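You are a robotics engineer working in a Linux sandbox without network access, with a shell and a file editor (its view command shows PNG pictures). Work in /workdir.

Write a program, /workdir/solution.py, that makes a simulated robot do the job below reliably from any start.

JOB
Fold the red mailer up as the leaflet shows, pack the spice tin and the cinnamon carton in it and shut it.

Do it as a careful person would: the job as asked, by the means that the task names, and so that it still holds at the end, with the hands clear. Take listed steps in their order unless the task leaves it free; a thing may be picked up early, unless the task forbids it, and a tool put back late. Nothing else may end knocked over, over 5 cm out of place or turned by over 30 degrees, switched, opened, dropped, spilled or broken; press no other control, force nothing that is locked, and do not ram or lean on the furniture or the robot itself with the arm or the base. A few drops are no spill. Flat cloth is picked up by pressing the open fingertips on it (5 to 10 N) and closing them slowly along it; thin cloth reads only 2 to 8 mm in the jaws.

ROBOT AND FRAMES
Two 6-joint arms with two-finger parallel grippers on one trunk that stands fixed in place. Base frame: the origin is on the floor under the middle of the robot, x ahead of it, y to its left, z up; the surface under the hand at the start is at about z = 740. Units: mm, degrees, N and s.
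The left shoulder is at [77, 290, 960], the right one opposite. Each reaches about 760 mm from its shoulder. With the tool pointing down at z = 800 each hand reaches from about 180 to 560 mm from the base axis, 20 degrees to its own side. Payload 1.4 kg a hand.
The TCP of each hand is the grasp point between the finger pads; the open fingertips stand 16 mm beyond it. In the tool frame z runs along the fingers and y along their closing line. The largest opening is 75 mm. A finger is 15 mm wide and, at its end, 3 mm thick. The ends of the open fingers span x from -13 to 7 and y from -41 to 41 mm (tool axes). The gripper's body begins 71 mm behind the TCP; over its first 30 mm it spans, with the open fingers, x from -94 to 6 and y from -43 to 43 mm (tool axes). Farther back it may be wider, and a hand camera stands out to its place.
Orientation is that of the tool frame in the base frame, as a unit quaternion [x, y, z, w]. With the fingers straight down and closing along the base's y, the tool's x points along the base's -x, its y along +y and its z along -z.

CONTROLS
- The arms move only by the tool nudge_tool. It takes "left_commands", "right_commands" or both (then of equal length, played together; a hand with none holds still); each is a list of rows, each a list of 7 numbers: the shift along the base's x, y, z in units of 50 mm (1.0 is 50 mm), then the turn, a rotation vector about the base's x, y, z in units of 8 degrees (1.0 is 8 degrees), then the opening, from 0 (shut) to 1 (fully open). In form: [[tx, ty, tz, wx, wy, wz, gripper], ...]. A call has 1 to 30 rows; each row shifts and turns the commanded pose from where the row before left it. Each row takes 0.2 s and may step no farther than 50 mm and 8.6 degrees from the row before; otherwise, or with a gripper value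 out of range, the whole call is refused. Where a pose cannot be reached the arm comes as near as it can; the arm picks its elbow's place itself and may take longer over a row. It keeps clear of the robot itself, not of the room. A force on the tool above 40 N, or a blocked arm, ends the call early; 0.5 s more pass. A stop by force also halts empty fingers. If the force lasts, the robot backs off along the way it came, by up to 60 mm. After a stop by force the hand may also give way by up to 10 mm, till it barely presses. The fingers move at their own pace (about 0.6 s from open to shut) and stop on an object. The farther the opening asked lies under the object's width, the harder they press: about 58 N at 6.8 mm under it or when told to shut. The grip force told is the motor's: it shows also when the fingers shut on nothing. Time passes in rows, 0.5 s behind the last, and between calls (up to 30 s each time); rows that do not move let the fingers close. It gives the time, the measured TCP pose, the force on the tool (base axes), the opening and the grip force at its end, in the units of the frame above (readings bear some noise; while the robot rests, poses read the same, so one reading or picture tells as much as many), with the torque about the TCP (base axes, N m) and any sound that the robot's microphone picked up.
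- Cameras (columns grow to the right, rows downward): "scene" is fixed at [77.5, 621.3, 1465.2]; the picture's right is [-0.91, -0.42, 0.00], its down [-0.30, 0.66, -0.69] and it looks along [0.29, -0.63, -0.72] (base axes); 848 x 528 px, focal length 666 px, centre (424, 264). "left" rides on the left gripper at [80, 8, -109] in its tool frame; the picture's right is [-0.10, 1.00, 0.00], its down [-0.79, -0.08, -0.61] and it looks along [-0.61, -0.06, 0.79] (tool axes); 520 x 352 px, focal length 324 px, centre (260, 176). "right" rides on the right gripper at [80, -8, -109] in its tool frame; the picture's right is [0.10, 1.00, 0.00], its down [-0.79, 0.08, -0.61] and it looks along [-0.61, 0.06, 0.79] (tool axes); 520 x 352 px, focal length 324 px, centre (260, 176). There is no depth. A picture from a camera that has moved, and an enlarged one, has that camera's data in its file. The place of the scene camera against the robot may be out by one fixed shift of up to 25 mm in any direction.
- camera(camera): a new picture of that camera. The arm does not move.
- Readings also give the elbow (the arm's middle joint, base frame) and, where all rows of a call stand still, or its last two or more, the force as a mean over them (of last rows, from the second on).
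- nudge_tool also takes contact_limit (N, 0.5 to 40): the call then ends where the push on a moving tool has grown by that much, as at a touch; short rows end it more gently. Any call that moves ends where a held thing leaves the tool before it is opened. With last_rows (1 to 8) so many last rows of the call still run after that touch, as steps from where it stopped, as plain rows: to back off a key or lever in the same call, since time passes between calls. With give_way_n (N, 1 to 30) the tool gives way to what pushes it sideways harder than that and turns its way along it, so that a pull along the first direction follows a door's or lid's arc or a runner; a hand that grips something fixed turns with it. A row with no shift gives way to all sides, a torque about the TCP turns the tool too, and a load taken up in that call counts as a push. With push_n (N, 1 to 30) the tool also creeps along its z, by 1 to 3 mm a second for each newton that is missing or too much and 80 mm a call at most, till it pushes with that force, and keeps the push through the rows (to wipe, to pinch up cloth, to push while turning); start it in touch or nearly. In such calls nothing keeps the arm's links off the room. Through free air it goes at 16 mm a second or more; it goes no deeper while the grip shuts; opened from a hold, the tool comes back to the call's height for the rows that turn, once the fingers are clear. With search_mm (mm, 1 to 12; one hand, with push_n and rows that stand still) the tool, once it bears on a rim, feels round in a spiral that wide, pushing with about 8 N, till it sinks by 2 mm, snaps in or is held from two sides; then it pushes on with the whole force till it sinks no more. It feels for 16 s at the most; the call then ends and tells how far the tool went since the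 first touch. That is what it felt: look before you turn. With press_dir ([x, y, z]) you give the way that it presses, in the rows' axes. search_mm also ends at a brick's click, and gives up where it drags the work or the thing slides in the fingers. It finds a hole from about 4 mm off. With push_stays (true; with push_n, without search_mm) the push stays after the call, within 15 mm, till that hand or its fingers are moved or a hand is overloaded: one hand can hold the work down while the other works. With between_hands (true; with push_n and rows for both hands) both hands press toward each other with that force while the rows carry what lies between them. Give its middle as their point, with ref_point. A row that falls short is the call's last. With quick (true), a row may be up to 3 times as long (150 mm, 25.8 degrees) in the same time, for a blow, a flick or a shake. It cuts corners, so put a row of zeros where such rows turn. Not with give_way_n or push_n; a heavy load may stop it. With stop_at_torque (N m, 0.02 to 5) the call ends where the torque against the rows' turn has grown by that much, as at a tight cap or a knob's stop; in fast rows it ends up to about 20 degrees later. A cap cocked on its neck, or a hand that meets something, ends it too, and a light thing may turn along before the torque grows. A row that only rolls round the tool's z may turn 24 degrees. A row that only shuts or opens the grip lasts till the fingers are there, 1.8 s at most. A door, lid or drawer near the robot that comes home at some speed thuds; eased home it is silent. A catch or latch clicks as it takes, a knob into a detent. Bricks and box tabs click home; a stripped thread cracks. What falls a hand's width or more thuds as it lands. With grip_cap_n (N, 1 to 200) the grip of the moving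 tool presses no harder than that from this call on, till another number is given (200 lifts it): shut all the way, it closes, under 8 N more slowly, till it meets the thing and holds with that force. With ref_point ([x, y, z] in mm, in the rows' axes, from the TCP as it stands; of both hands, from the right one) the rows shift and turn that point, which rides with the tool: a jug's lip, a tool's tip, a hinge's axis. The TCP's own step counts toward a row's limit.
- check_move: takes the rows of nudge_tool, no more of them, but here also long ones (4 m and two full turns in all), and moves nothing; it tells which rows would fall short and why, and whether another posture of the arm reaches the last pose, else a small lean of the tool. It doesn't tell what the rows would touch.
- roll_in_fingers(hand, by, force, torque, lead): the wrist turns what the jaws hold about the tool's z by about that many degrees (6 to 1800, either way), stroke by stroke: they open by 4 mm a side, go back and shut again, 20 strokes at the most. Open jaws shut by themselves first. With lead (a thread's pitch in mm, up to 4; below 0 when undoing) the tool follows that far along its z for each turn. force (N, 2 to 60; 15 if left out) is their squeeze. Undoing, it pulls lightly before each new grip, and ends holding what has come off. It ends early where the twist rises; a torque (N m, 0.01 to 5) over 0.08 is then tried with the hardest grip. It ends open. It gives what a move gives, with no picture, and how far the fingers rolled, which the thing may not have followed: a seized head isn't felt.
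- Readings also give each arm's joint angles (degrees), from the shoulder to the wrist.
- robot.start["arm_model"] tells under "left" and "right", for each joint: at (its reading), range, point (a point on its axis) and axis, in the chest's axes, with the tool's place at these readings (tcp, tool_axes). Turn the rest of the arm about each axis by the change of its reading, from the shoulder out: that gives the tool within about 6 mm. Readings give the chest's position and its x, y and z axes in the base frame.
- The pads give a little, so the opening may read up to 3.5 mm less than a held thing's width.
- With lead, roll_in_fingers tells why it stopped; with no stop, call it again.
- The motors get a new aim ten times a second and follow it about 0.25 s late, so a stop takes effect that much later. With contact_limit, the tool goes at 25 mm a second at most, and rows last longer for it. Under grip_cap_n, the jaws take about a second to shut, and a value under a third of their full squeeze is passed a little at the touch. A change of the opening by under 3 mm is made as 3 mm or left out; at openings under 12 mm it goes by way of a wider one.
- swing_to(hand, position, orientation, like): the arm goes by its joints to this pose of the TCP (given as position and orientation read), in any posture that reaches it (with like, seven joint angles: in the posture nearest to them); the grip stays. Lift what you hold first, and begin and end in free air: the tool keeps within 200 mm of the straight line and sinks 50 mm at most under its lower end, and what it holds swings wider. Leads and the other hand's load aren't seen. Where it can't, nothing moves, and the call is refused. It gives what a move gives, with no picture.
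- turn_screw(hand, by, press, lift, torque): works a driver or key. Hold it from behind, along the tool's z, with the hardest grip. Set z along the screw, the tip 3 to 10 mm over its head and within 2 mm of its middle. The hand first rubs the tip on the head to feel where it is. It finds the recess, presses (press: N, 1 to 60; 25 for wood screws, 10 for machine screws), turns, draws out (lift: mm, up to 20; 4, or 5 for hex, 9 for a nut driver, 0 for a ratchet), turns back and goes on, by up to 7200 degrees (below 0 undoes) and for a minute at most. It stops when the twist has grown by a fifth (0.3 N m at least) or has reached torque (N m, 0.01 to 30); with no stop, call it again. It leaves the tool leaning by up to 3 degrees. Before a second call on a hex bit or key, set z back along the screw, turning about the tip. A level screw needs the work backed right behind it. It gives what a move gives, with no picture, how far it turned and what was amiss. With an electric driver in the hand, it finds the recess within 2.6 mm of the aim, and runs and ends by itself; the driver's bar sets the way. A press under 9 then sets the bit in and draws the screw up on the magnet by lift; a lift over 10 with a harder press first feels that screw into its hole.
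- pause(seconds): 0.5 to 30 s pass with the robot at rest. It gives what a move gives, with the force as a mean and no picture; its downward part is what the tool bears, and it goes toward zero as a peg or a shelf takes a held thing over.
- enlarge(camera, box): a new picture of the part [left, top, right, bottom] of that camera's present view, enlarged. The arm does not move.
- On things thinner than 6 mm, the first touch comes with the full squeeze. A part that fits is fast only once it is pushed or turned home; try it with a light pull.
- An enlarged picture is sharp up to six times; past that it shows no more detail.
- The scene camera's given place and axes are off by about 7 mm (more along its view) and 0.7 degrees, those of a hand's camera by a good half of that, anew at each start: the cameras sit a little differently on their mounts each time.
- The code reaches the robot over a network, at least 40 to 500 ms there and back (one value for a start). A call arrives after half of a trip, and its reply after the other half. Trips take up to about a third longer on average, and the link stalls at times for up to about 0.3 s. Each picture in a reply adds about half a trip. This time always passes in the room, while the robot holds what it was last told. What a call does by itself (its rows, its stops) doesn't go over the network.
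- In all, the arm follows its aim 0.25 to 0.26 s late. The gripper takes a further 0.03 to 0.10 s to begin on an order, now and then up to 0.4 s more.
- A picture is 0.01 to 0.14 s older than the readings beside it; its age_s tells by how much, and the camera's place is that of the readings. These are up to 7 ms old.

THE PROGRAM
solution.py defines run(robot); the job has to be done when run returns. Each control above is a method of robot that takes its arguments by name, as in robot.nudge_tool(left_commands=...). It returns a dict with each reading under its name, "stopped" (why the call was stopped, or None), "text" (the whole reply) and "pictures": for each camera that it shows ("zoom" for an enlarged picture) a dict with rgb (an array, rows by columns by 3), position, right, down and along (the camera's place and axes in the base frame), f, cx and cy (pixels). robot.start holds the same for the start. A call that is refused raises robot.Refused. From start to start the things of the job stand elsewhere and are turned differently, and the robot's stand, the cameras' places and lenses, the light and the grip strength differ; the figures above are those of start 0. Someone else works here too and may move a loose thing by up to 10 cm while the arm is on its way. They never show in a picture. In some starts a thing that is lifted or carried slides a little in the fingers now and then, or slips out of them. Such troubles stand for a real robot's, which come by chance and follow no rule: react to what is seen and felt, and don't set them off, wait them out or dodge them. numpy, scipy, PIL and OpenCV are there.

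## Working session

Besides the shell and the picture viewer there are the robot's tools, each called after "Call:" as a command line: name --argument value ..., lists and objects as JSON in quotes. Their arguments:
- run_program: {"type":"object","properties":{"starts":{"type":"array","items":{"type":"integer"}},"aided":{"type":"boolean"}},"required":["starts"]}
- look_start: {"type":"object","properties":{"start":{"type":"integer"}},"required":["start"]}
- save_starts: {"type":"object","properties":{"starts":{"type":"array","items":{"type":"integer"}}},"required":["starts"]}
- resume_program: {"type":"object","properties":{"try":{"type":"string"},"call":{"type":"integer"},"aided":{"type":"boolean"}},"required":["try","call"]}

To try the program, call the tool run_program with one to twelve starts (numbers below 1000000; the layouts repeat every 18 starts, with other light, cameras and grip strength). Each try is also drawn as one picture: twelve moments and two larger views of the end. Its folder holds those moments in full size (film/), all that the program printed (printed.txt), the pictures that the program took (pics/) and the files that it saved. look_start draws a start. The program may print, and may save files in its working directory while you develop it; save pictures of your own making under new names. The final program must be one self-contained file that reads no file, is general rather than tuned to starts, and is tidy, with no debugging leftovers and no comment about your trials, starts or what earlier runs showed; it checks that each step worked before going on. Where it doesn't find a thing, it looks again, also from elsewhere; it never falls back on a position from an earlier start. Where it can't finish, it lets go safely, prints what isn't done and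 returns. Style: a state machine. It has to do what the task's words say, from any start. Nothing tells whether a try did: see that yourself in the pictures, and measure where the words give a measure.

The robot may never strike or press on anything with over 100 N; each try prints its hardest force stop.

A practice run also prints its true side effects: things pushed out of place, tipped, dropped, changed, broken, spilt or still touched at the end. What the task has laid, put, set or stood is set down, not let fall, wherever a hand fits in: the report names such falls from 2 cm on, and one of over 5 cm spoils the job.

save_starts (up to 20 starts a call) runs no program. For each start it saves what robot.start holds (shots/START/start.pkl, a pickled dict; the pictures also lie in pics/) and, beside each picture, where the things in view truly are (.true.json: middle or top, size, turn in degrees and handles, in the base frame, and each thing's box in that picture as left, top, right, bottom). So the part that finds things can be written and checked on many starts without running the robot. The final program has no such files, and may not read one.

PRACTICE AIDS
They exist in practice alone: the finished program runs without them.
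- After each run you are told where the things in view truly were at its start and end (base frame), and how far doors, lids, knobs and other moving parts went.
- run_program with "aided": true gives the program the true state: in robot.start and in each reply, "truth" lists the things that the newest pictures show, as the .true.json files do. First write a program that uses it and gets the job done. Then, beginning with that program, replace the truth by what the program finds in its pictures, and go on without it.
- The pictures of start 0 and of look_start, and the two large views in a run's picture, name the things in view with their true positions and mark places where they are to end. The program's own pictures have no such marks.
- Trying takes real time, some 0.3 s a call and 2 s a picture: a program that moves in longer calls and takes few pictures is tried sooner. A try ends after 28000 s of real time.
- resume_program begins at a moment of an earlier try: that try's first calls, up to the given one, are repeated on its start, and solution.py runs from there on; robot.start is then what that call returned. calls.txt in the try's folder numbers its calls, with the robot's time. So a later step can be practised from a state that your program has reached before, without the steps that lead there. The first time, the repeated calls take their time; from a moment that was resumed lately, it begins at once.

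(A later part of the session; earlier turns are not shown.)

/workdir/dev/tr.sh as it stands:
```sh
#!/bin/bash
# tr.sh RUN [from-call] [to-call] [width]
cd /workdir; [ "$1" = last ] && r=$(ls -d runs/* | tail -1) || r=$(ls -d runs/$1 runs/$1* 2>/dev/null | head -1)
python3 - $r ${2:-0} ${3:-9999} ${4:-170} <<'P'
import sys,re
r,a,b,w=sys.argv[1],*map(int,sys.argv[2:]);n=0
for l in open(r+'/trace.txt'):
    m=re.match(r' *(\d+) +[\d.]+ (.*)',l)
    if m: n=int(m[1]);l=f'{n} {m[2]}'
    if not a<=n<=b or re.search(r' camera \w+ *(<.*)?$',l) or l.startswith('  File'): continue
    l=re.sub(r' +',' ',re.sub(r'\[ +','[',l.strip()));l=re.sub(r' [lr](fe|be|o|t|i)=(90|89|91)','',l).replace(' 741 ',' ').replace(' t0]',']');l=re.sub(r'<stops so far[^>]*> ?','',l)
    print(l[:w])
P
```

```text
truly, parts that move: red mailer right front ear turns from 90 (shut) to 0 (open) degrees: -0 at the start, -0 to 154.3 on the way, 89.5 at the end; red mailer right outer wall turns from 90 (shut) to 0 (open) degrees: -0 at the start, -0.4 to 90.4 on the way, 89.6 at the end; red mailer right wall top turns from 90 (shut) to 0 (open) degrees: 0 at the start, -0.6 to 99.5 on the way, 89.2 at the end; red mailer right inner wall turns from 90 (shut) to 0 (open) degrees: 0 at the start, 0 to 107.1 on the way, 90.2 at the end; red mailer front wall turns from 90 (shut) to 0 (open) degrees: 0 at the start, 0 to 102.8 on the way, 89.4 at the end; red mailer right back ear turns from 90 (shut) to 0 (open) degrees: 0 at the start, -35.3 to 151.6 on the way, 89.5 at the end; red mailer left inner wall turns from 90 (shut) to 0 (open) degrees: 0 at the start, 0 to 109.8 on the way, 89.4 at the end; red mailer back wall turns from 90 (shut) to 0 (open) degrees: -0 at the start, -0.1 to 149.9 on the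 way, 90.8 at the end
@345 The mailer is folded, packed and shut.
again {'centre': 4, 'crease_back': 3, 'pack_tight': 5}

start 58: the program ran to its end; ended at 698 s after 335 calls; force stops 0; side effects: none; picture: runs/083_start58/film.png
truly, at the start (base frame, mm): red mailer middle [432.0, 31.0, 741.0], turned -79.0 degrees; spice tin middle [591.0, 270.0, 750.0], turned 146.0 degrees; red mailer inside top [436.0, 32.0, 743.0], turned -79.0 degrees; cinnamon carton middle [561.0, -371.0, 750.0], turned 145.0 degrees; red mailer left inner wall middle [394.0, 229.0, 741.0], turned to 0.0 degrees (shut 90.0, open 0.0); red mailer left wall top middle [401.0, 195.0, 741.0], turned to 0.0 degrees (shut 90.0, open 0.0); red mailer left front ear middle [321.0, 133.0, 741.0], turned to -0.0 degrees (shut 90.0, open 0.0); red mailer left outer wall middle [407.0, 159.0, 741.0], turned to -0.0 degrees (shut 90.0, open 0.0); red mailer right inner wall middle [471.0, -168.0, 741.0], turned to 0.0 degrees (shut 90.0, open 0.0)
truly, at the end (base frame, mm): red mailer left wall top middle [388.0, 84.0, 807.0], turned to 88.5 degrees (shut 90.0, open 0.0); red mailer right wall top middle [380.0, -106.0, 807.0], turned to 89.6 degrees (shut 90.0, open 0.0); red mailer left lid wing middle [388.0, 74.0, 780.0], turned to 94.8 degrees (shut 90.0, open 0.0); red mailer right lid wing middle [382.0, -96.0, 780.0], turned to 95.1 degrees (shut 90.0, open 0.0); red mailer left outer wall middle [388.0, 87.0, 774.0], turned to 89.6 degrees (shut 90.0, open 0.0); red mailer right outer wall middle [380.0, -110.0, 774.0], turned to 89.6 degrees (shut 90.0, open 0.0); red mailer left inner wall middle [388.0, 80.0, 775.0], turned to 90.9 degrees (shut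 90.0, open 0.0); red mailer right inner wall middle [380.0, -103.0, 775.0], turned to 89.8 degrees (shut 90.0, open 0.0); red mailer lid middle [385.0, -11.0, 804.0], turned to 91.5 degrees (shut 90.0, open 0.0); red mailer back wall middle [442.0, -14.0, 774.0], turned to 90.8 degrees (shut 90.0, open 0.0); red mailer tuck flap middle [328.0, -9.0, 773.0], turned to 88.1 degrees (shut 90.0, open 0.0); red mailer front wall middle [325.0, -9.0, 774.0], turned to 89.3 degrees (shut 90.0, open 0.0)
truly, parts that move: red mailer left inner wall turns from 90 (shut) to 0 (open) degrees: 0 at the start, 0 to 109.1 on the way, 90.9 at the end; red mailer left wall top turns from 90 (shut) to 0 (open) degrees: 0 at the start, 0 to 96.3 on the way, 88.5 at the end; red mailer left front ear turns from 90 (shut) to 0 (open) degrees: -0 at the start, -0 to 158.2 on the way, 89.5 at the end; red mailer left outer wall turns from 90 (shut) to 0 (open) degrees: -0 at the start, -0 to 90.5 on the way, 89.6 at the end; red mailer right inner wall turns from 90 (shut) to 0 (open) degrees: 0 at the start, 0 to 107.7 on the way, 89.8 at the end; red mailer right front ear turns from 90 (shut) to 0 (open) degrees: -0 at the start, -2.3 to 160.5 on the way, 89.5 at the end; red mailer front wall turns from 90 (shut) to 0 (open) degrees: 0 at the start, 0 to 102.7 on the way, 89.3 at the end; red mailer right outer wall turns from 90 (shut) to 0 (open) degrees: -0 at the start, -0.2 to 90.4 on the way, 89.6 at the end
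@335 The mailer is folded, packed and shut.
again {'centre': 4, 'crease_back': 3}

start 62: the program ran to its end; ended at 740 s after 355 calls; force stops 0; side effects: none; picture: runs/083_start62/film.png
truly, at the start (base frame, mm): red mailer middle [352.0, -23.0, 741.0], turned -55.0 degrees; spice tin middle [304.0, 250.0, 750.0], turned -39.0 degrees; red mailer inside top [355.0, -21.0, 743.0], turned -55.0 degrees; cinnamon carton middle [360.0, -345.0, 750.0], turned -44.0 degrees; red mailer left back ear middle [356.0, 128.0, 741.0], turned to 0.0 degrees (shut 90.0, open 0.0); red mailer left outer wall middle [277.0, 84.0, 741.0], turned to -0.0 degrees (shut 90.0, open 0.0); red mailer left wall top middle [256.0, 114.0, 741.0], turned to 0.0 degrees (shut 90.0, open 0.0); red mailer left inner wall middle [236.0, 143.0, 741.0], turned to 0.0 degrees (shut 90.0, open 0.0); red mailer right front ear middle [348.0, -174.0, 741.0], turned to -0.0 degrees (shut 90.0, open 0.0); red mailer left lid wing middle [437.0, 173.0, 741.0], turned to 0.0 degrees (shut 90.0, open 0.0); red mailer left front ear middle [209.0, 25.0, 741.0], turned to -0.0 degrees (shut 90.0, open 0.0); red mailer back wall middle [427.0, 30.0, 741.0], turned to -0.0 degrees (shut 90.0, open 0.0); red mailer front wall middle [277.0, -75.0, 741.0], turned to 0.0 degrees (shut 90.0, open 0.0); red mailer right outer wall middle [427.0, -130.0, 741.0], turned to -0.0 degrees (shut 90.0, open 0.0); red mailer lid middle [501.0, 81.0, 741.0], turned to -0.0 degrees (shut 90.0, open 0.0); red mailer right wall top middle [448.0, -159.0, 741.0], turned to 0.0 degrees (shut 90.0, open 0.0)
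truly, at the end (base frame, mm): red mailer left wall top middle [381.0, 87.0, 806.0], turned to 91.0 degrees (shut 90.0, open 0.0); red mailer right wall top middle [381.0, -104.0, 807.0], turned to 90.0 degrees (shut 90.0, open 0.0); red mailer left lid wing middle [382.0, 76.0, 780.0], turned to 95.1 degrees (shut 90.0, open 0.0); red mailer left outer wall middle [381.0, 90.0, 774.0], turned to 89.6 degrees (shut 90.0, open 0.0); red mailer right lid wing middle [382.0, -93.0, 780.0], turned to 95.2 degrees (shut 90.0, open 0.0); red mailer left inner wall middle [381.0, 83.0, 774.0], turned to 88.3 degrees (shut 90.0, open 0.0); red mailer right outer wall middle [381.0, -107.0, 774.0], turned to 89.6 degrees (shut 90.0, open 0.0); red mailer right inner wall middle [381.0, -100.0, 775.0], turned to 89.3 degrees (shut 90.0, open 0.0); red mailer lid middle [382.0, -9.0, 804.0], turned to 91.4 degrees (shut 90.0, open 0.0); red mailer back wall middle [440.0, -9.0, 774.0], turned to 90.9 degrees (shut 90.0, open 0.0); red mailer front wall middle [322.0, -8.0, 774.0], turned to 89.3 degrees (shut 90.0, open 0.0); red mailer tuck flap middle [325.0, -8.0, 773.0], turned to 88.1 degrees (shut 90.0, open 0.0); leaflet middle [781.0, -50.0, 873.0], turned -90.0 degrees
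truly, parts that move: red mailer left back ear turns from 90 (shut) to 0 (open) degrees: 0 at the start, -33.3 to 142.9 on the way, 89.5 at the end; red mailer left outer wall turns from 90 (shut) to 0 (open) degrees: -0 at the start, -0 to 90.4 on the way, 89.6 at the end; red mailer left wall top turns from 90 (shut) to 0 (open) degrees: 0 at the start, 0 to 97.9 on the way, 91 at the end; red mailer left inner wall turns from 90 (shut) to 0 (open) degrees: 0 at the start, 0 to 110 on the way, 88.3 at the end; red mailer right front ear turns from 90 (shut) to 0 (open) degrees: -0 at the start, -1.3 to 161.4 on the way, 89.5 at the end; red mailer left lid wing turns from 90 (shut) to 0 (open) degrees: 0 at the start, 0 to 166.6 on the way, 95.1 at the end; red mailer left front ear turns from 90 (shut) to 0 (open) degrees: -0 at the start, -0 to 156.6 on the way, 89.5 at the end; red mailer back wall turns from 90 (shut) to 0 (open) degrees: -0 at the start, -0.1 to 150 on the way, 90.9 at the end
@355 The mailer is folded, packed and shut.
again {'centre': 5, 'crease_back': 4}

start 63: the program ran to its end; ended at 822 s after 380 calls; force stops 0; side effects: none; picture: runs/083_start63/film.png
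truly, at the start (base frame, mm): red mailer middle [291.0, 43.0, 741.0], turned -97.0 degrees; spice tin middle [266.0, 325.0, 750.0], turned 164.0 degrees; red mailer inside top [295.0, 42.0, 743.0], turned -97.0 degrees; cinnamon carton middle [524.0, -256.0, 750.0], turned -109.0 degrees; red mailer left wall top middle [312.0, 209.0, 741.0], turned to 0.0 degrees (shut 90.0, open 0.0); red mailer left inner wall middle [316.0, 244.0, 741.0], turned to 0.0 degrees (shut 90.0, open 0.0); red mailer left outer wall middle [307.0, 173.0, 741.0], turned to -0.0 degrees (shut 90.0, open 0.0); red mailer left back ear middle [395.0, 152.0, 741.0], turned to 0.0 degrees (shut 90.0, open 0.0); red mailer left front ear middle [217.0, 175.0, 741.0], turned to -0.0 degrees (shut 90.0, open 0.0); red mailer left lid wing middle [485.0, 130.0, 741.0], turned to 0.0 degrees (shut 90.0, open 0.0); red mailer back wall middle [382.0, 31.0, 741.0], turned to -0.0 degrees (shut 90.0, open 0.0); red mailer front wall middle [200.0, 55.0, 741.0], turned to 0.0 degrees (shut 90.0, open 0.0); red mailer lid middle [471.0, 20.0, 741.0], turned to -0.0 degrees (shut 90.0, open 0.0); red mailer tuck flap middle [556.0, 9.0, 741.0], turned to -0.0 degrees (shut 90.0, open 0.0); red mailer right back ear middle [365.0, -89.0, 741.0], turned to 0.0 degrees (shut 90.0, open 0.0); red mailer right outer wall middle [274.0, -87.0, 741.0], turned to -0.0 degrees (shut 90.0, open 0.0)
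truly, at the end (base frame, mm): red mailer left wall top middle [370.0, 99.0, 807.0], turned to 88.2 degrees (shut 90.0, open 0.0); red mailer right wall top middle [375.0, -91.0, 807.0], turned to 90.3 degrees (shut 90.0, open 0.0); red mailer left lid wing middle [371.0, 89.0, 780.0], turned to 95.3 degrees (shut 90.0, open 0.0); red mailer right lid wing middle [375.0, -81.0, 780.0], turned to 95.5 degrees (shut 90.0, open 0.0); red mailer left outer wall middle [370.0, 102.0, 774.0], turned to 89.6 degrees (shut 90.0, open 0.0); red mailer right outer wall middle [375.0, -95.0, 774.0], turned to 89.6 degrees (shut 90.0, open 0.0); red mailer left inner wall middle [370.0, 95.0, 775.0], turned to 91.1 degrees (shut 90.0, open 0.0); red mailer right inner wall middle [374.0, -88.0, 774.0], turned to 89.1 degrees (shut 90.0, open 0.0); red mailer lid middle [372.0, 4.0, 804.0], turned to 91.1 degrees (shut 90.0, open 0.0); red mailer back wall middle [430.0, 5.0, 774.0], turned to 91.1 degrees (shut 90.0, open 0.0); red mailer tuck flap middle [316.0, 2.0, 773.0], turned to 88.5 degrees (shut 90.0, open 0.0); red mailer front wall middle [313.0, 2.0, 774.0], turned to 89.3 degrees (shut 90.0, open 0.0); leaflet middle [731.0, 0.0, 873.0], turned -90.0 degrees
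truly, parts that move: red mailer left wall top turns from 90 (shut) to 0 (open) degrees: 0 at the start, -0.7 to 98.6 on the way, 88.2 at the end; red mailer left inner wall turns from 90 (shut) to 0 (open) degrees: 0 at the start, 0 to 111.6 on the way, 91.1 at the end; red mailer left outer wall turns from 90 (shut) to 0 (open) degrees: -0 at the start, -0.1 to 90.4 on the way, 89.6 at the end; red mailer left back ear turns from 90 (shut) to 0 (open) degrees: 0 at the start, -22.1 to 91.9 on the way, 89.5 at the end; red mailer left front ear turns from 90 (shut) to 0 (open) degrees: -0 at the start, -0 to 155.8 on the way, 89.5 at the end; red mailer left lid wing turns from 90 (shut) to 0 (open) degrees: 0 at the start, -9.2 to 166.1 on the way, 95.3 at the end; red mailer back wall turns from 90 (shut) to 0 (open) degrees: -0 at the start, -0.1 to 145.7 on the way, 91.1 at the end; red mailer front wall turns from 90 (shut) to 0 (open) degrees: 0 at the start, 0 to 105.4 on the way, 89.3 at the end
@277 Could not fold the lid's right wing: the front wall is not in the jaws
@380 The mailer is folded, packed and shut.
again {'centre': 4, 'crease_back': 4, 'right_wing': 3}

start 64: the program ran to its end; ended at 787 s after 378 calls; force stops 0; side effects: none; picture: runs/083_start64/film.png
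truly, at the start (base frame, mm): red mailer middle [279.0, -103.0, 741.0], turned -58.0 degrees; spice tin middle [295.0, 206.0, 750.0], turned -59.0 degrees; red mailer inside top [282.0, -101.0, 743.0], turned -58.0 degrees; cinnamon carton middle [358.0, -394.0, 750.0], turned 128.0 degrees; red mailer left back ear middle [290.0, 48.0, 741.0], turned to 0.0 degrees (shut 90.0, open 0.0); red mailer left outer wall middle [209.0, 8.0, 741.0], turned to -0.0 degrees (shut 90.0, open 0.0); red mailer left wall top middle [189.0, 38.0, 741.0], turned to 0.0 degrees (shut 90.0, open 0.0); red mailer back wall middle [356.0, -54.0, 741.0], turned to -0.0 degrees (shut 90.0, open 0.0); red mailer left inner wall middle [171.0, 68.0, 741.0], turned to 0.0 degrees (shut 90.0, open 0.0); red mailer left lid wing middle [373.0, 88.0, 741.0], turned to 0.0 degrees (shut 90.0, open 0.0); red mailer left front ear middle [138.0, -48.0, 741.0], turned to -0.0 degrees (shut 90.0, open 0.0); red mailer lid middle [432.0, -6.0, 741.0], turned to -0.0 degrees (shut 90.0, open 0.0); red mailer front wall middle [201.0, -151.0, 741.0], turned to 0.0 degrees (shut 90.0, open 0.0); red mailer right inner wall middle [386.0, -274.0, 741.0], turned to 0.0 degrees (shut 90.0, open 0.0); red mailer right front ear middle [267.0, -253.0, 741.0], turned to -0.0 degrees (shut 90.0, open 0.0); red mailer right wall top middle [368.0, -244.0, 741.0], turned to 0.0 degrees (shut 90.0, open 0.0)
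truly, at the end (base frame, mm): red mailer right wall top middle [379.0, -109.0, 807.0], turned to 90.0 degrees (shut 90.0, open 0.0); red mailer left wall top middle [386.0, 81.0, 807.0], turned to 86.5 degrees (shut 90.0, open 0.0); red mailer right lid wing middle [380.0, -99.0, 780.0], turned to 95.5 degrees (shut 90.0, open 0.0); red mailer right outer wall middle [378.0, -113.0, 774.0], turned to 89.6 degrees (shut 90.0, open 0.0); red mailer left lid wing middle [387.0, 71.0, 780.0], turned to 95.3 degrees (shut 90.0, open 0.0); red mailer right inner wall middle [379.0, -105.0, 775.0], turned to 89.3 degrees (shut 90.0, open 0.0); red mailer left outer wall middle [386.0, 84.0, 774.0], turned to 89.6 degrees (shut 90.0, open 0.0); red mailer left inner wall middle [386.0, 77.0, 775.0], turned to 92.9 degrees (shut 90.0, open 0.0); red mailer lid middle [383.0, -14.0, 804.0], turned to 91.5 degrees (shut 90.0, open 0.0); red mailer back wall middle [441.0, -16.0, 774.0], turned to 90.8 degrees (shut 90.0, open 0.0); red mailer tuck flap middle [326.0, -12.0, 773.0], turned to 88.1 degrees (shut 90.0, open 0.0); red mailer front wall middle [323.0, -12.0, 774.0], turned to 89.3 degrees (shut 90.0, open 0.0); leaflet middle [731.0, -100.0, 873.0], turned -90.0 degrees
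truly, parts that move: red mailer left back ear turns from 90 (shut) to 0 (open) degrees: 0 at the start, -27.4 to 146.1 on the way, 89.5 at the end; red mailer left outer wall turns from 90 (shut) to 0 (open) degrees: -0 at the start, -0.3 to 90.5 on the way, 89.6 at the end; red mailer left wall top turns from 90 (shut) to 0 (open) degrees: 0 at the start, -0.8 to 96.9 on the way, 86.5 at the end; red mailer back wall turns from 90 (shut) to 0 (open) degrees: -0 at the start, -0.1 to 147.5 on the way, 90.8 at the end; red mailer left inner wall turns from 90 (shut) to 0 (open) degrees: 0 at the start, 0 to 110.3 on the way, 92.9 at the end; red mailer left lid wing turns from 90 (shut) to 0 (open) degrees: 0 at the start, -2.1 to 166.5 on the way, 95.3 at the end; red mailer left front ear turns from 90 (shut) to 0 (open) degrees: -0 at the start, -0 to 155.3 on the way, 89.5 at the end; red mailer lid turns from 90 (shut) to 0 (open) degrees: -0 at the start, -2.6 to 91.5 on the way, 91.5 at the end
@378 The mailer is folded, packed and shut.
again {'lay_blank': 3, 'centre': 6, 'crease_back': 5}

start 67: the program ran to its end; ended at 776 s after 363 calls; force stops 0; side effects: none; picture: runs/083_start67/film.png
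truly, at the start (base frame, mm): red mailer middle [464.0, 43.0, 741.0], turned -102.0 degrees; spice tin middle [570.0, 367.0, 750.0], turned 35.0 degrees; red mailer inside top [468.0, 42.0, 743.0], turned -102.0 degrees; cinnamon carton middle [623.0, -241.0, 750.0], turned -68.0 degrees; red mailer right inner wall middle [422.0, -155.0, 741.0], turned to 0.0 degrees (shut 90.0, open 0.0); red mailer left inner wall middle [506.0, 240.0, 741.0], turned to 0.0 degrees (shut 90.0, open 0.0); red mailer right wall top middle [430.0, -121.0, 741.0], turned to 0.0 degrees (shut 90.0, open 0.0); red mailer left front ear middle [401.0, 180.0, 741.0], turned to -0.0 degrees (shut 90.0, open 0.0)
truly, at the end (base frame, mm): red mailer left wall top middle [396.0, 99.0, 807.0], turned to 87.2 degrees (shut 90.0, open 0.0); red mailer right wall top middle [407.0, -91.0, 807.0], turned to 88.9 degrees (shut 90.0, open 0.0); red mailer left lid wing middle [397.0, 89.0, 780.0], turned to 95.9 degrees (shut 90.0, open 0.0); red mailer left outer wall middle [395.0, 103.0, 774.0], turned to 89.6 degrees (shut 90.0, open 0.0); red mailer right lid wing middle [408.0, -80.0, 780.0], turned to 96.7 degrees (shut 90.0, open 0.0); red mailer left inner wall middle [396.0, 96.0, 775.0], turned to 92.2 degrees (shut 90.0, open 0.0); red mailer right outer wall middle [408.0, -94.0, 774.0], turned to 89.6 degrees (shut 90.0, open 0.0); red mailer right inner wall middle [407.0, -87.0, 775.0], turned to 90.4 degrees (shut 90.0, open 0.0); red mailer lid middle [402.0, 4.0, 804.0], turned to 91.5 degrees (shut 90.0, open 0.0); red mailer back wall middle [460.0, 8.0, 774.0], turned to 90.8 degrees (shut 90.0, open 0.0); red mailer tuck flap middle [345.0, 1.0, 773.0], turned to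 88.1 degrees (shut 90.0, open 0.0); red mailer front wall middle [342.0, 1.0, 774.0], turned to 89.4 degrees (shut 90.0, open 0.0)
truly, parts that move: red mailer right inner wall turns from 90 (shut) to 0 (open) degrees: 0 at the start, 0 to 108.1 on the way, 90.4 at the end; red mailer left inner wall turns from 90 (shut) to 0 (open) degrees: 0 at the start, 0 to 113 on the way, 92.2 at the end; red mailer right wall top turns from 90 (shut) to 0 (open) degrees: 0 at the start, -0.7 to 99.2 on the way, 88.9 at the end; red mailer left front ear turns from 90 (shut) to 0 (open) degrees: -0 at the start, -0 to 161.4 on the way, 89.5 at the end; red mailer front wall turns from 90 (shut) to 0 (open) degrees: 0 at the start, 0 to 103.7 on the way, 89.4 at the end; red mailer right front ear turns from 90 (shut) to 0 (open) degrees: -0 at the start, -0 to 155 on the way, 89.5 at the end; red mailer right outer wall turns from 90 (shut) to 0 (open) degrees: -0 at the start, -0 to 90.4 on the way, 89.6 at the end; red mailer left outer wall turns from 90 (shut) to 0 (open) degrees: -0 at the start, -0 to 90.9 on the way, 89.6 at the end
@201 Could not pack the spice tin: a finger came down on the spice tin
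@363 The mailer is folded, packed and shut.
again {'lay_blank': 3, 'centre': 4, 'crease_back': 3, 'pack_tin': 5}

start 70: the program ran to its end; ended at 770 s after 365 calls; force stops 0; side effects: none; picture: runs/083_start70/film.png
truly, at the start (base frame, mm): red mailer middle [279.0, 127.0, 741.0], turned -56.0 degrees; spice tin middle [430.0, 529.0, 750.0], turned -48.0 degrees; red mailer inside top [282.0, 129.0, 743.0], turned -56.0 degrees; cinnamon carton middle [241.0, -218.0, 750.0], turned -167.0 degrees; red mailer left inner wall middle [166.0, 294.0, 741.0], turned to 0.0 degrees (shut 90.0, open 0.0); red mailer right inner wall middle [392.0, -41.0, 741.0], turned to 0.0 degrees (shut 90.0, open 0.0); red mailer left lid wing middle [368.0, 320.0, 741.0], turned to 0.0 degrees (shut 90.0, open 0.0); red mailer right front ear middle [272.0, -24.0, 741.0], turned to -0.0 degrees (shut 90.0, open 0.0); red mailer left back ear middle [286.0, 277.0, 741.0], turned to 0.0 degrees (shut 90.0, open 0.0); red mailer left wall top middle [186.0, 265.0, 741.0], turned to 0.0 degrees (shut 90.0, open 0.0); red mailer right wall top middle [372.0, -12.0, 741.0], turned to 0.0 degrees (shut 90.0, open 0.0); red mailer left outer wall middle [206.0, 235.0, 741.0], turned to -0.0 degrees (shut 90.0, open 0.0); red mailer right outer wall middle [352.0, 18.0, 741.0], turned to -0.0 degrees (shut 90.0, open 0.0)
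truly, at the end (base frame, mm): red mailer left wall top middle [393.0, 89.0, 807.0], turned to 87.9 degrees (shut 90.0, open 0.0); red mailer right wall top middle [391.0, -101.0, 807.0], turned to 90.4 degrees (shut 90.0, open 0.0); red mailer left lid wing middle [393.0, 79.0, 782.0], turned to 95.3 degrees (shut 90.0, open 0.0); red mailer right lid wing middle [391.0, -91.0, 782.0], turned to 95.1 degrees (shut 90.0, open 0.0); red mailer left outer wall middle [393.0, 93.0, 774.0], turned to 89.6 degrees (shut 90.0, open 0.0); red mailer right outer wall middle [391.0, -104.0, 774.0], turned to 89.6 degrees (shut 90.0, open 0.0); red mailer left inner wall middle [393.0, 86.0, 775.0], turned to 91.5 degrees (shut 90.0, open 0.0); red mailer right inner wall middle [391.0, -97.0, 774.0], turned to 89.0 degrees (shut 90.0, open 0.0); red mailer lid middle [392.0, -6.0, 806.0], turned to 89.4 degrees (shut 90.0, open 0.0); red mailer back wall middle [450.0, -6.0, 774.0], turned to 90.9 degrees (shut 90.0, open 0.0); red mailer tuck flap middle [336.0, -5.0, 777.0], turned to 90.3 degrees (shut 90.0, open 0.0); red mailer front wall middle [333.0, -5.0, 774.0], turned to 89.3 degrees (shut 90.0, open 0.0); leaflet middle [729.0, 121.0, 873.0], turned -92.0 degrees
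truly, parts that move: red mailer left inner wall turns from 90 (shut) to 0 (open) degrees: 0 at the start, -0.1 to 110.7 on the way, 91.5 at the end; red mailer right inner wall turns from 90 (shut) to 0 (open) degrees: 0 at the start, 0 to 105 on the way, 89 at the end; red mailer left lid wing turns from 90 (shut) to 0 (open) degrees: 0 at the start, -1.8 to 165.1 on the way, 95.3 at the end; red mailer right front ear turns from 90 (shut) to 0 (open) degrees: -0 at the start, -0 to 153.5 on the way, 89.5 at the end; red mailer left back ear turns from 90 (shut) to 0 (open) degrees: 0 at the start, -18.7 to 143.5 on the way, 89.5 at the end; red mailer left wall top turns from 90 (shut) to 0 (open) degrees: 0 at the start, 0 to 89.8 on the way, 87.9 at the end; red mailer right wall top turns from 90 (shut) to 0 (open) degrees: 0 at the start, -0.7 to 98.6 on the way, 90.4 at the end; red mailer left outer wall turns from 90 (shut) to 0 (open) degrees: -0 at the start, -0 to 90.4 on the way, 89.6 at the end
@365 The mailer is folded, packed and shut.
again {'centre': 5, 'crease_back': 3}

start 71: the program ran to its end; ended at 113 s after 100 calls; force stops 0; side effects: none; picture: runs/083_start71/film.png
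truly, at the start (base frame, mm): red mailer middle [381.0, -160.0, 741.0], turned -94.0 degrees; spice tin middle [325.0, 228.0, 750.0], turned -57.0 degrees; red mailer inside top [385.0, -160.0, 743.0], turned -94.0 degrees; cinnamon carton middle [441.0, -566.0, 750.0], turned -82.0 degrees; red mailer left front ear middle [298.0, -34.0, 741.0], turned to -0.0 degrees (shut 90.0, open 0.0); red mailer left outer wall middle [389.0, -29.0, 741.0], turned to -0.0 degrees (shut 90.0, open 0.0); red mailer front wall middle [289.0, -155.0, 741.0], turned to 0.0 degrees (shut 90.0, open 0.0); red mailer left wall top middle [391.0, 6.0, 741.0], turned to 0.0 degrees (shut 90.0, open 0.0); red mailer left inner wall middle [393.0, 42.0, 741.0], turned to 0.0 degrees (shut 90.0, open 0.0); red mailer left back ear middle [478.0, -45.0, 741.0], turned to 0.0 degrees (shut 90.0, open 0.0); red mailer right front ear middle [283.0, -276.0, 741.0], turned to -0.0 degrees (shut 90.0, open 0.0); red mailer back wall middle [472.0, -166.0, 741.0], turned to -0.0 degrees (shut 90.0, open 0.0); red mailer right outer wall middle [373.0, -291.0, 741.0], turned to -0.0 degrees (shut 90.0, open 0.0); red mailer left lid wing middle [569.0, -60.0, 741.0], turned to 0.0 degrees (shut 90.0, open 0.0); red mailer right inner wall middle [368.0, -362.0, 741.0], turned to 0.0 degrees (shut 90.0, open 0.0); red mailer right wall top middle [370.0, -327.0, 741.0], turned to 0.0 degrees (shut 90.0, open 0.0)
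truly, at the end (base frame, mm): red mailer middle [381.0, -160.0, 741.0], turned -94.0 degrees; spice tin middle [256.0, 242.0, 750.0], turned -71.0 degrees; red mailer inside top [385.0, -160.0, 743.0], turned -94.0 degrees; cinnamon carton middle [441.0, -566.0, 750.0], turned -82.0 degrees; red mailer right outer wall middle [373.0, -291.0, 741.0], turned to -0.0 degrees (shut 90.0, open 0.0); red mailer right front ear middle [283.0, -276.0, 741.0], turned to -0.0 degrees (shut 90.0, open 0.0); red mailer right wall top middle [370.0, -327.0, 741.0], turned to 0.0 degrees (shut 90.0, open 0.0); red mailer front wall middle [289.0, -155.0, 741.0], turned to 0.0 degrees (shut 90.0, open 0.0); red mailer right back ear middle [463.0, -287.0, 741.0], turned to 0.0 degrees (shut 90.0, open 0.0); red mailer back wall middle [472.0, -166.0, 741.0], turned to -0.0 degrees (shut 90.0, open 0.0); red mailer right lid wing middle [555.0, -282.0, 741.0], turned to 0.0 degrees (shut 90.0, open 0.0); red mailer left front ear middle [298.0, -34.0, 741.0], turned to -0.0 degrees (shut 90.0, open 0.0); red mailer left inner wall middle [393.0, 42.0, 741.0], turned to 0.0 degrees (shut 90.0, open 0.0); red mailer left outer wall middle [389.0, -29.0, 741.0], turned to -0.0 degrees (shut 90.0, open 0.0); red mailer lid middle [562.0, -171.0, 741.0], turned to -0.0 degrees (shut 90.0, open 0.0); red mailer left back ear middle [478.0, -45.0, 741.0], turned to 0.0 degrees (shut 90.0, open 0.0)
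truly, parts that move: red mailer left front ear turns from 90 (shut) to 0 (open) degrees: -0 at the start, -0 to -0 on the way, -0 at the end; red mailer left outer wall turns from 90 (shut) to 0 (open) degrees: -0 at the start, -0 to -0 on the way, -0 at the end; red mailer front wall turns from 90 (shut) to 0 (open) degrees: 0 at the start, 0 to 0 on the way, 0 at the end; red mailer left wall top turns from 90 (shut) to 0 (open) degrees: 0 at the start, 0 to 0 on the way, 0 at the end; red mailer left inner wall turns from 90 (shut) to 0 (open) degrees: 0 at the start, 0 to 0 on the way, 0 at the end; red mailer left back ear turns from 90 (shut) to 0 (open) degrees: 0 at the start, 0 to 0 on the way, 0 at the end; red mailer right front ear turns from 90 (shut) to 0 (open) degrees: -0 at the start, -0 to -0 on the way, -0 at the end; red mailer back wall turns from 90 (shut) to 0 (open) degrees: -0 at the start, -0 to -0 on the way, -0 at the end
@29 Could not clear the way to the bench: the spice tin is not in the jaws
@44 Could not clear the way to the bench: the mailer is nowhere to be seen
@58 Could not clear the way to the bench: the mailer is nowhere to be seen
@72 Could not clear the way to the bench: the mailer is nowhere to be seen
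@86 Could not clear the way to the bench: the mailer is nowhere to be seen
@100 Could not clear the way to the bench: the mailer is nowhere to be seen
again {'clear_way': 7}
```

```bash
cd /workdir; dev/tr.sh 083_start71 0 46 170
```

```text
--- survey @0
1 overview l:[340 140 244] lag[-2 0 0] F[1 -2 -1] w75 r:[336 -137 244] lag[2 -3 0] F[-5 -4 -4] w75 [381 -160 -4] carton[441 -566 750 -82 0] tin[325 228 750 -57 0]
4 overview l:[-41 140 244] lag[-1 0 0] F[0 0 0] w75 r:[-43 -137 244] lag[1 -3 0] F[-2 -2 -2] w75 [381 -160 -4]
fit 0.08/8 [392.1 -175.9 9.3]
fit 1.00/207 [384.9 -162.4 4.8]
fit 0.89/232 [378.1 -158.4 -2.1]
--- clear_way @7
8 overview l:[-68 486 245] lag[1 0 -1] F[3 0 2] w75 r:[-45 -174 245] lag[1 0 -1] F[1 0 -1] w75 [381 -160 -4]
sight cinna left None mis inf
sight cinna right [446.4 -562.7 100.1] mis 1.6 err [5.4 3.3]
sight cinna scene [451.9 -567.4 -75.8] mis 12.6 err [10.9 -1.4]
12 close_look r:[68 -331 101] lag[-1 1 -1] F[1 0 1] w75 [381 -160 -4]
sight cinna right [443.2 -568.5 99.2] mis 0.5 err [2.2 -2.5]
14 clear_way r:[-28 -115 173] lag[2 1 1] F[0 -1 -1] w75 [381 -160 -4]
15 overview l:[-69 487 245] lag[1 0 -1] F[3 0 0] w75 r:[-44 -173 244] lag[0 0 -1] F[3 1 1] w75 [381 -160 -4]
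sight spice left [333.6 255.4 84.3] mis 23.0 err [8.6 27.4]
sight spice right None mis inf
sight spice scene [284.3 207.8 69.7] mis 26.4 err [-40.7 -20.2]
19 close_look l:[-68 342 101] lag[4 -4 -1] F[-2 4 1] w75 <left hand out of reach, approached as far as the arm can:row 13 (row 13: joint 6 at its end (1 is at the shoulde
sight spice left [324.8 248.5 105.2] mis 2.0 err [-0.2 20.5]
21 close_look l:[-91 475 101] lag[1 0 0] F[0 -1 -1] w75 [381 -160 -4]
sight spice left [318.2 244. 107.3] mis 4.3 err [-6.8 16. ]
23 close_look l:[-62 483 100] lag[1 0 1] F[-4 -2 0] w75 [381 -160 -4]
sight spice left [319. 252.2 107. ] mis 4.5 err [-6. 24.2]
25 close_look l:[-132 467 103] lag[-3 -2 -2] F[3 1 0] w75 [381 -160 -4]
sight spice left [314.6 233.6 109.9] mis 4.4 err [-10.4 5.6]
27 take l:[-79 391 10] lag[2 -1 1] F[0 0 2] w75 [381 -160 -4] tin[269 248 750 -59 0]
28 take l:[-79 391 9] lag[2 -2 2] F[1 0 1] w0 [381 -160 -4] tin[256 242 750 -71 0]
29 take l:[-78 391 33] lag[0 -2 0] F[-1 0 -1] w0 [381 -160 -4]
!!! Could not clear the way to the bench: the spice tin is not in the jaws
--- clear_way @29
30 let_go l:[-77 392 35] lag[-1 -1 -1] F[2 0 -1] w14 [381 -160 -4]
31 let_go l:[-84 409 190] lag[-1 -2 1] F[0 0 -3] w14 [381 -160 -4]
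32 let_go r:[-44 -173 247] lag[0 0 -1] F[-1 0 -1] w75 [381 -160 -4]
33 overview l:[-52 300 243] lag[1 -3 1] F[-6 3 -5] w75 r:[-42 19 246] lag[1 -2 -2] F[-3 -1 -1] w75 [381 -160 -4]
fit 0.14/16 [348.7 -180.6 -13. ]
fit 0.08/15 [353.8 -168.2 -13.3]
fit 0.09/22 [354.8 -169.4 -13.1]
37 overview l:[-100 308 243] lag[-1 -2 1] F[4 -2 3] w75 r:[-91 5 245] lag[1 -1 -1] F[2 1 1] w75 [381 -160 -4]
fit 0.37/62 [307.3 -123.4 -17.8]
fit 0.09/18 [315.2 -125.5 -17.7]
fit 0.05/12 [316.1 -124.6 -17.8]
41 overview l:[-64 421 244] lag[0 -3 0] F[2 -1 1] w75 r:[-47 -104 243] lag[1 -1 1] F[3 1 2] w75 [381 -160 -4]
fit 0.13/25 [322.2 -172.9 -12.9]
fit 0.16/34 [346.7 -179.5 -10.1]
fit 0.02/3 [347.6 -179.8 -10.1]
!!! Could not clear the way to the bench: the mailer is nowhere to be seen
--- clear_way @44
45 let_go l:[-64 422 244] lag[1 -1 0] F[2 -1 1] w75 [381 -160 -4]
46 let_go r:[-47 -104 241] lag[1 0 1] F[2 1 1] w75 [381 -160 -4]
```

```bash
cd /workdir && grep -- '---' runs/083_start56/trace.txt | awk '{printf "%s%s ", $2, $3}'; echo; n=$(grep -m1 -- '--- raise_back' runs/083_start56/trace.txt | sed 's/.*@//'); dev/tr.sh 083_start56 $((n+5)) $((n+52)) 170
```

```text
survey@0 clear_way@7 lay_blank@33 lay_blank@41 prise_wing@41 raise_back@59 centre@68 centre@75 centre@82 crease_back@82 crease_back@90 lean_back@98 raise_front@106 right_ears@151 right_ears@160 right_ears@169 right_ears@178 right_ears@187 right_ears@196 right_ears@200 end 
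64 raise_back l:[161 150 108] lag[-1 -2 -1] F[-1 -1 -1] w75 [293 37 12] BW=35 LLW=18 lid=1
65 raise_back l:[91 191 147] lag[-1 -1 3] F[2 1 0] w75 r:[-24 -52 65] lag[-1 1 -1] F[0 0 -1] w0 [293 37 12]
66 look_over l:[-1 216 159] lag[1 -1 1] F[4 -1 1] w0 r:[-1 -215 159] lag[1 0 1] F[0 1 -1] w0 [293 37 12]
fit 0.88/130 [288.3 33.3 12.5] b=35 lw=20
fit 0.85/128 [289.7 34.1 12.9] b=35 lw=19
--- centre @68
69 hover l:[-12 132 148] lag[2 -2 2] F[-3 2 -1] w0 r:[-10 -130 150] lag[0 0 0] F[4 2 1] w0 [293 37 12]
70 drag l:[-3 129 5] lag[3 -2 -1] F[-2 2 12] w0 r:[-1 -128 5] lag[1 0 -1] F[-1 0 11] w0 [293 37 12]
71 drag l:[125 67 4] lag[15 -7 1] F[-5 2 8] w0 r:[85 -194 5] lag[-1 3 0] F[-4 2 4] w0 [399 3 4] BW=32
72 drag l:[139 59 94] lag[1 2 0] F[5 -2 -1] w0 r:[84 -193 94] lag[-1 2 1] F[1 1 -2] w0 [400 3 742 4]
73 look_over l:[-1 216 158] lag[1 -1 2] F[2 -1 -2] w0 r:[1 -215 160] lag[-1 0 0] F[-1 0 -3] w0 [400 3 742 4]
fit 0.86/128 [397.5 2.5 4.5] b=32 lw=19
fit 0.84/130 [396.6 1.9 4.4] b=32 lw=18
--- centre @75
76 hover l:[-13 131 148] lag[3 -1 2] F[2 -1 -1] w0 r:[-10 -133 151] lag[0 3 -1] F[-6 -4 -1] w0 [400 3 742 4]
77 drag l:[-5 128 3] lag[5 -1 1] F[-1 1 12] w0 r:[0 -129 4] lag[0 2 0] F[-1 -1 11] w0 [400 3 4]
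78 drag l:[6 129 3] lag[21 -7 0] F[-7 0 9] w0 r:[-6 -131 4] lag[-14 -2 0] F[5 1 6] w0 [401 2 1]
79 drag l:[23 122 91] lag[4 0 2] F[1 0 -1] w0 r:[-19 -135 94] lag[-1 2 0] F[-2 -1 -2] w0 [403 1 742 0]
80 look_over l:[-2 216 159] lag[2 -1 1] F[-2 1 -2] w0 r:[-2 -215 161] lag[2 0 -1] F[-4 -1 -3] w0 [403 1 742 0]
fit 0.84/126 [399.6 0.1 1.3] b=32 lw=17
fit 0.79/125 [399.1 0.2 1.2] b=32 lw=17
--- centre @82
--- crease_back @82
83 crease_back l:[166 175 29] lag[0 0 -2] F[-8 -2 3] w0 r:[-8 -186 4] lag[0 2 1] F[0 -2 20] w75 [403 1 742 0]
84 crease_back l:[21 75 17] lag[-6 -3 12] F[5 -2 15] w0 r:[-8 -186 4] lag[0 1 1] F[-3 -2 20] w75 [393 3 3] BW=139 LBE=-5 LLW=22 RBE=-5 RLW=-7
85 pause [393 3 3] BW=142 LBE=-13 RBE=-13
86 crease_back l:[87 186 50] lag[-1 -1 0] F[-5 -2 1] w0 r:[-9 -186 4] lag[1 1 2] F[1 -2 21] w75 [393 3 742 3] BW=82 LBE=1 RBE=-1
87 crease_back l:[60 212 129] lag[0 -2 1] F[3 1 -2] w0 r:[-4 -183 66] lag[-4 -2 -1] F[0 1 -3] w75 [393 3 742 3]
88 look_over l:[-1 216 158] lag[1 -1 2] F[3 -1 0] w0 r:[1 -215 161] lag[-1 0 -1] F[-3 -1 -1] w0 [393 3 742 3]
fit 0.88/118 [388.5 -0.3 3.6] b=82 lbe=4 lw=23 rbe=4
fit 0.74/116 [389.4 1.5 3.9] b=83 lbe=4 lw=23 rbe=2
--- crease_back @90
91 crease_back l:[110 176 111] lag[1 -1 1] F[-4 -1 0] w0 r:[-9 -187 4] lag[1 2 1] F[-3 1 20] w75 [393 3 742 3]
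92 crease_back l:[5 66 35] lag[10 6 -5] F[2 -3 20] w0 r:[-8 -187 4] lag[0 2 1] F[-2 -1 20] w75 [393 3 3] BW=145 LBE=-15 RBE=-15
93 pause [393 3 3] BW=150 LBE=-32 RBE=-34
94 crease_back l:[88 186 49] lag[-2 -1 0] F[-5 -2 2] w0 r:[-10 -185 4] lag[2 1 1] F[0 -2 20] w75 [393 3 742 3] BW=88 LBE=-11 RBE=-16
95 crease_back l:[59 211 130] lag[1 -1 0] F[0 0 -1] w0 r:[-4 -184 68] lag[-4 -1 -3] F[5 -2 -1] w75 [393 3 3]
96 look_over l:[-2 216 160] lag[2 -1 0] F[3 -2 1] w0 r:[3 -214 162] lag[-3 -1 -2] F[-2 -1 -1] w0 [393 3 3]
fit 0.84/119 [388.2 0.1 3.7] b=89 lbe=-11 lw=23 rbe=-12
fit 0.77/109 [389.2 1.5 4. ] b=89 lbe=-11 lw=24 rbe=-14
--- lean_back @98
99 take_wing l:[38 150 170] lag[2 0 0] F[-3 0 0] w75 r:[-20 -186 5] lag[0 1 0] F[0 -2 14] w75 [393 3 742 3]
100 take_wing l:[52 108 128] lag[2 -1 2] F[-3 1 0] w2 [393 3 742 3] LLW=19
101 lean_back l:[90 110 117] lag[2 -2 1] F[6 0 -1] w75 [393 3 742 3] BW=75 LLW=1
102 leave_wing l:[27 187 150] lag[0 0 2] F[5 2 -1] w75 [393 3 742 3]
103 lean_back r:[-18 -185 69] lag[-2 0 -3] F[-1 2 -1] w75 [393 3 742 3]
104 look_over l:[-2 215 159] lag[2 0 1] F[0 1 0] w0 r:[0 -216 161] lag[0 1 -1] F[-4 -1 -1] w0 [393 3 742 3]
fit 0.79/139 [388.9 0.9 4.1] b=76 lbe=-11 rbe=-15
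fit 0.80/125 [388.8 1.7 4.1] b=76 lbe=-11 rbe=-15
--- raise_front @106
107 scoop_front r:[-15 -59 3] lag[0 4 2] F[-2 -2 24] w0 [393 3 3]
108 prise l:[-96 57 64] lag[3 -1 0] F[1 -1 2] w75 [393 3 3]
fit 0.91/90 [386.9 0.1 3.8] b=76 lbe=-11 rbe=-15
110 prise l:[-95 58 15] lag[2 -2 0] F[0 1 3] w75 [393 3 3]
111 settle l:[-93 57 6] lag[3 -2 -2] F[0 2 5] w75 T[9 26 -7] [393 3 3]
```

```bash
cd /workdir; ls; wc -l src/*.py; ls runs | tail -15; cat dev/tr.sh; cat dev/build.py
```

```text
dev
pics
runs
shots
solution.py
src
start0
  177 src/a_geometry.py
  294 src/b_vision.py
   66 src/b_wares.py
  177 src/c_motion.py
  453 src/d_hands.py
  698 src/e_job.py
 1865 total
078_start41
079_start48
080_start48
081_start41
082_start29
083_start55
083_start56
083_start57
083_start58
083_start62
083_start63
083_start64
083_start67
083_start70
083_start71
#!/bin/bash
# tr.sh RUN [from-call] [to-call] [width]
cd /workdir; [ "$1" = last ] && r=$(ls -d runs/* | tail -1) || r=$(ls -d runs/$1 runs/$1* 2>/dev/null | head -1)
python3 - $r ${2:-0} ${3:-9999} ${4:-170} <<'P'
import sys,re
r,a,b,w=sys.argv[1],*map(int,sys.argv[2:]);n=0
for l in open(r+'/trace.txt'):
    m=re.match(r' *(\d+) +[\d.]+ (.*)',l)
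    if m: n=int(m[1]);l=f'{n} {m[2]}'
    if not a<=n<=b or re.search(r' camera \w+ *(<.*)?$',l) or l.startswith('  File'): continue
    l=re.sub(r' +',' ',re.sub(r'\[ +','[',l.strip()));l=re.sub(r' [lr](fe|be|o|t|i)=(90|89|91)','',l).replace(' 741 ',' ').replace(' t0]',']');l=re.sub(r'<stops so far[^>]*> ?','',l)
    print(l[:w])
P
"""build.py [extra.py ...] [--resume RUN CALL] [--begin STATE] [--stop a,b] [--final]"""
import sys,glob,pickle,base64,zlib
a=sys.argv[1:]
def opt(n,k):
    if n not in a: return None
    i=a.index(n);v=a[i+1:i+1+k];del a[i:i+1+k];return v
res,beg,stop,final=opt('--resume',2),opt('--begin',1),opt('--stop',1),opt('--final',0)
src=''.join(open(f).read() for f in sorted(glob.glob('src/*.py')))
if final is None:
    R=None
    if res:
        run=sorted(glob.glob('runs/%s*'%res[0]))[-1];R=base64.b64encode(zlib.compress(pickle.load(open(run+'/snaps.pkl','rb'))[int(res[1])])).decode();print(run)
    src+='\nRESUME=%r\nBEGIN=%r\nSTOP=%r\n'%(R,beg and beg[0],stop[0].split(',') if stop else [])+open('dev/harness.py').read()+''.join('\n'+open('dev/'+f).read() for f in a)
compile(src,'solution.py','exec');open('solution.py','w').write(src)
```

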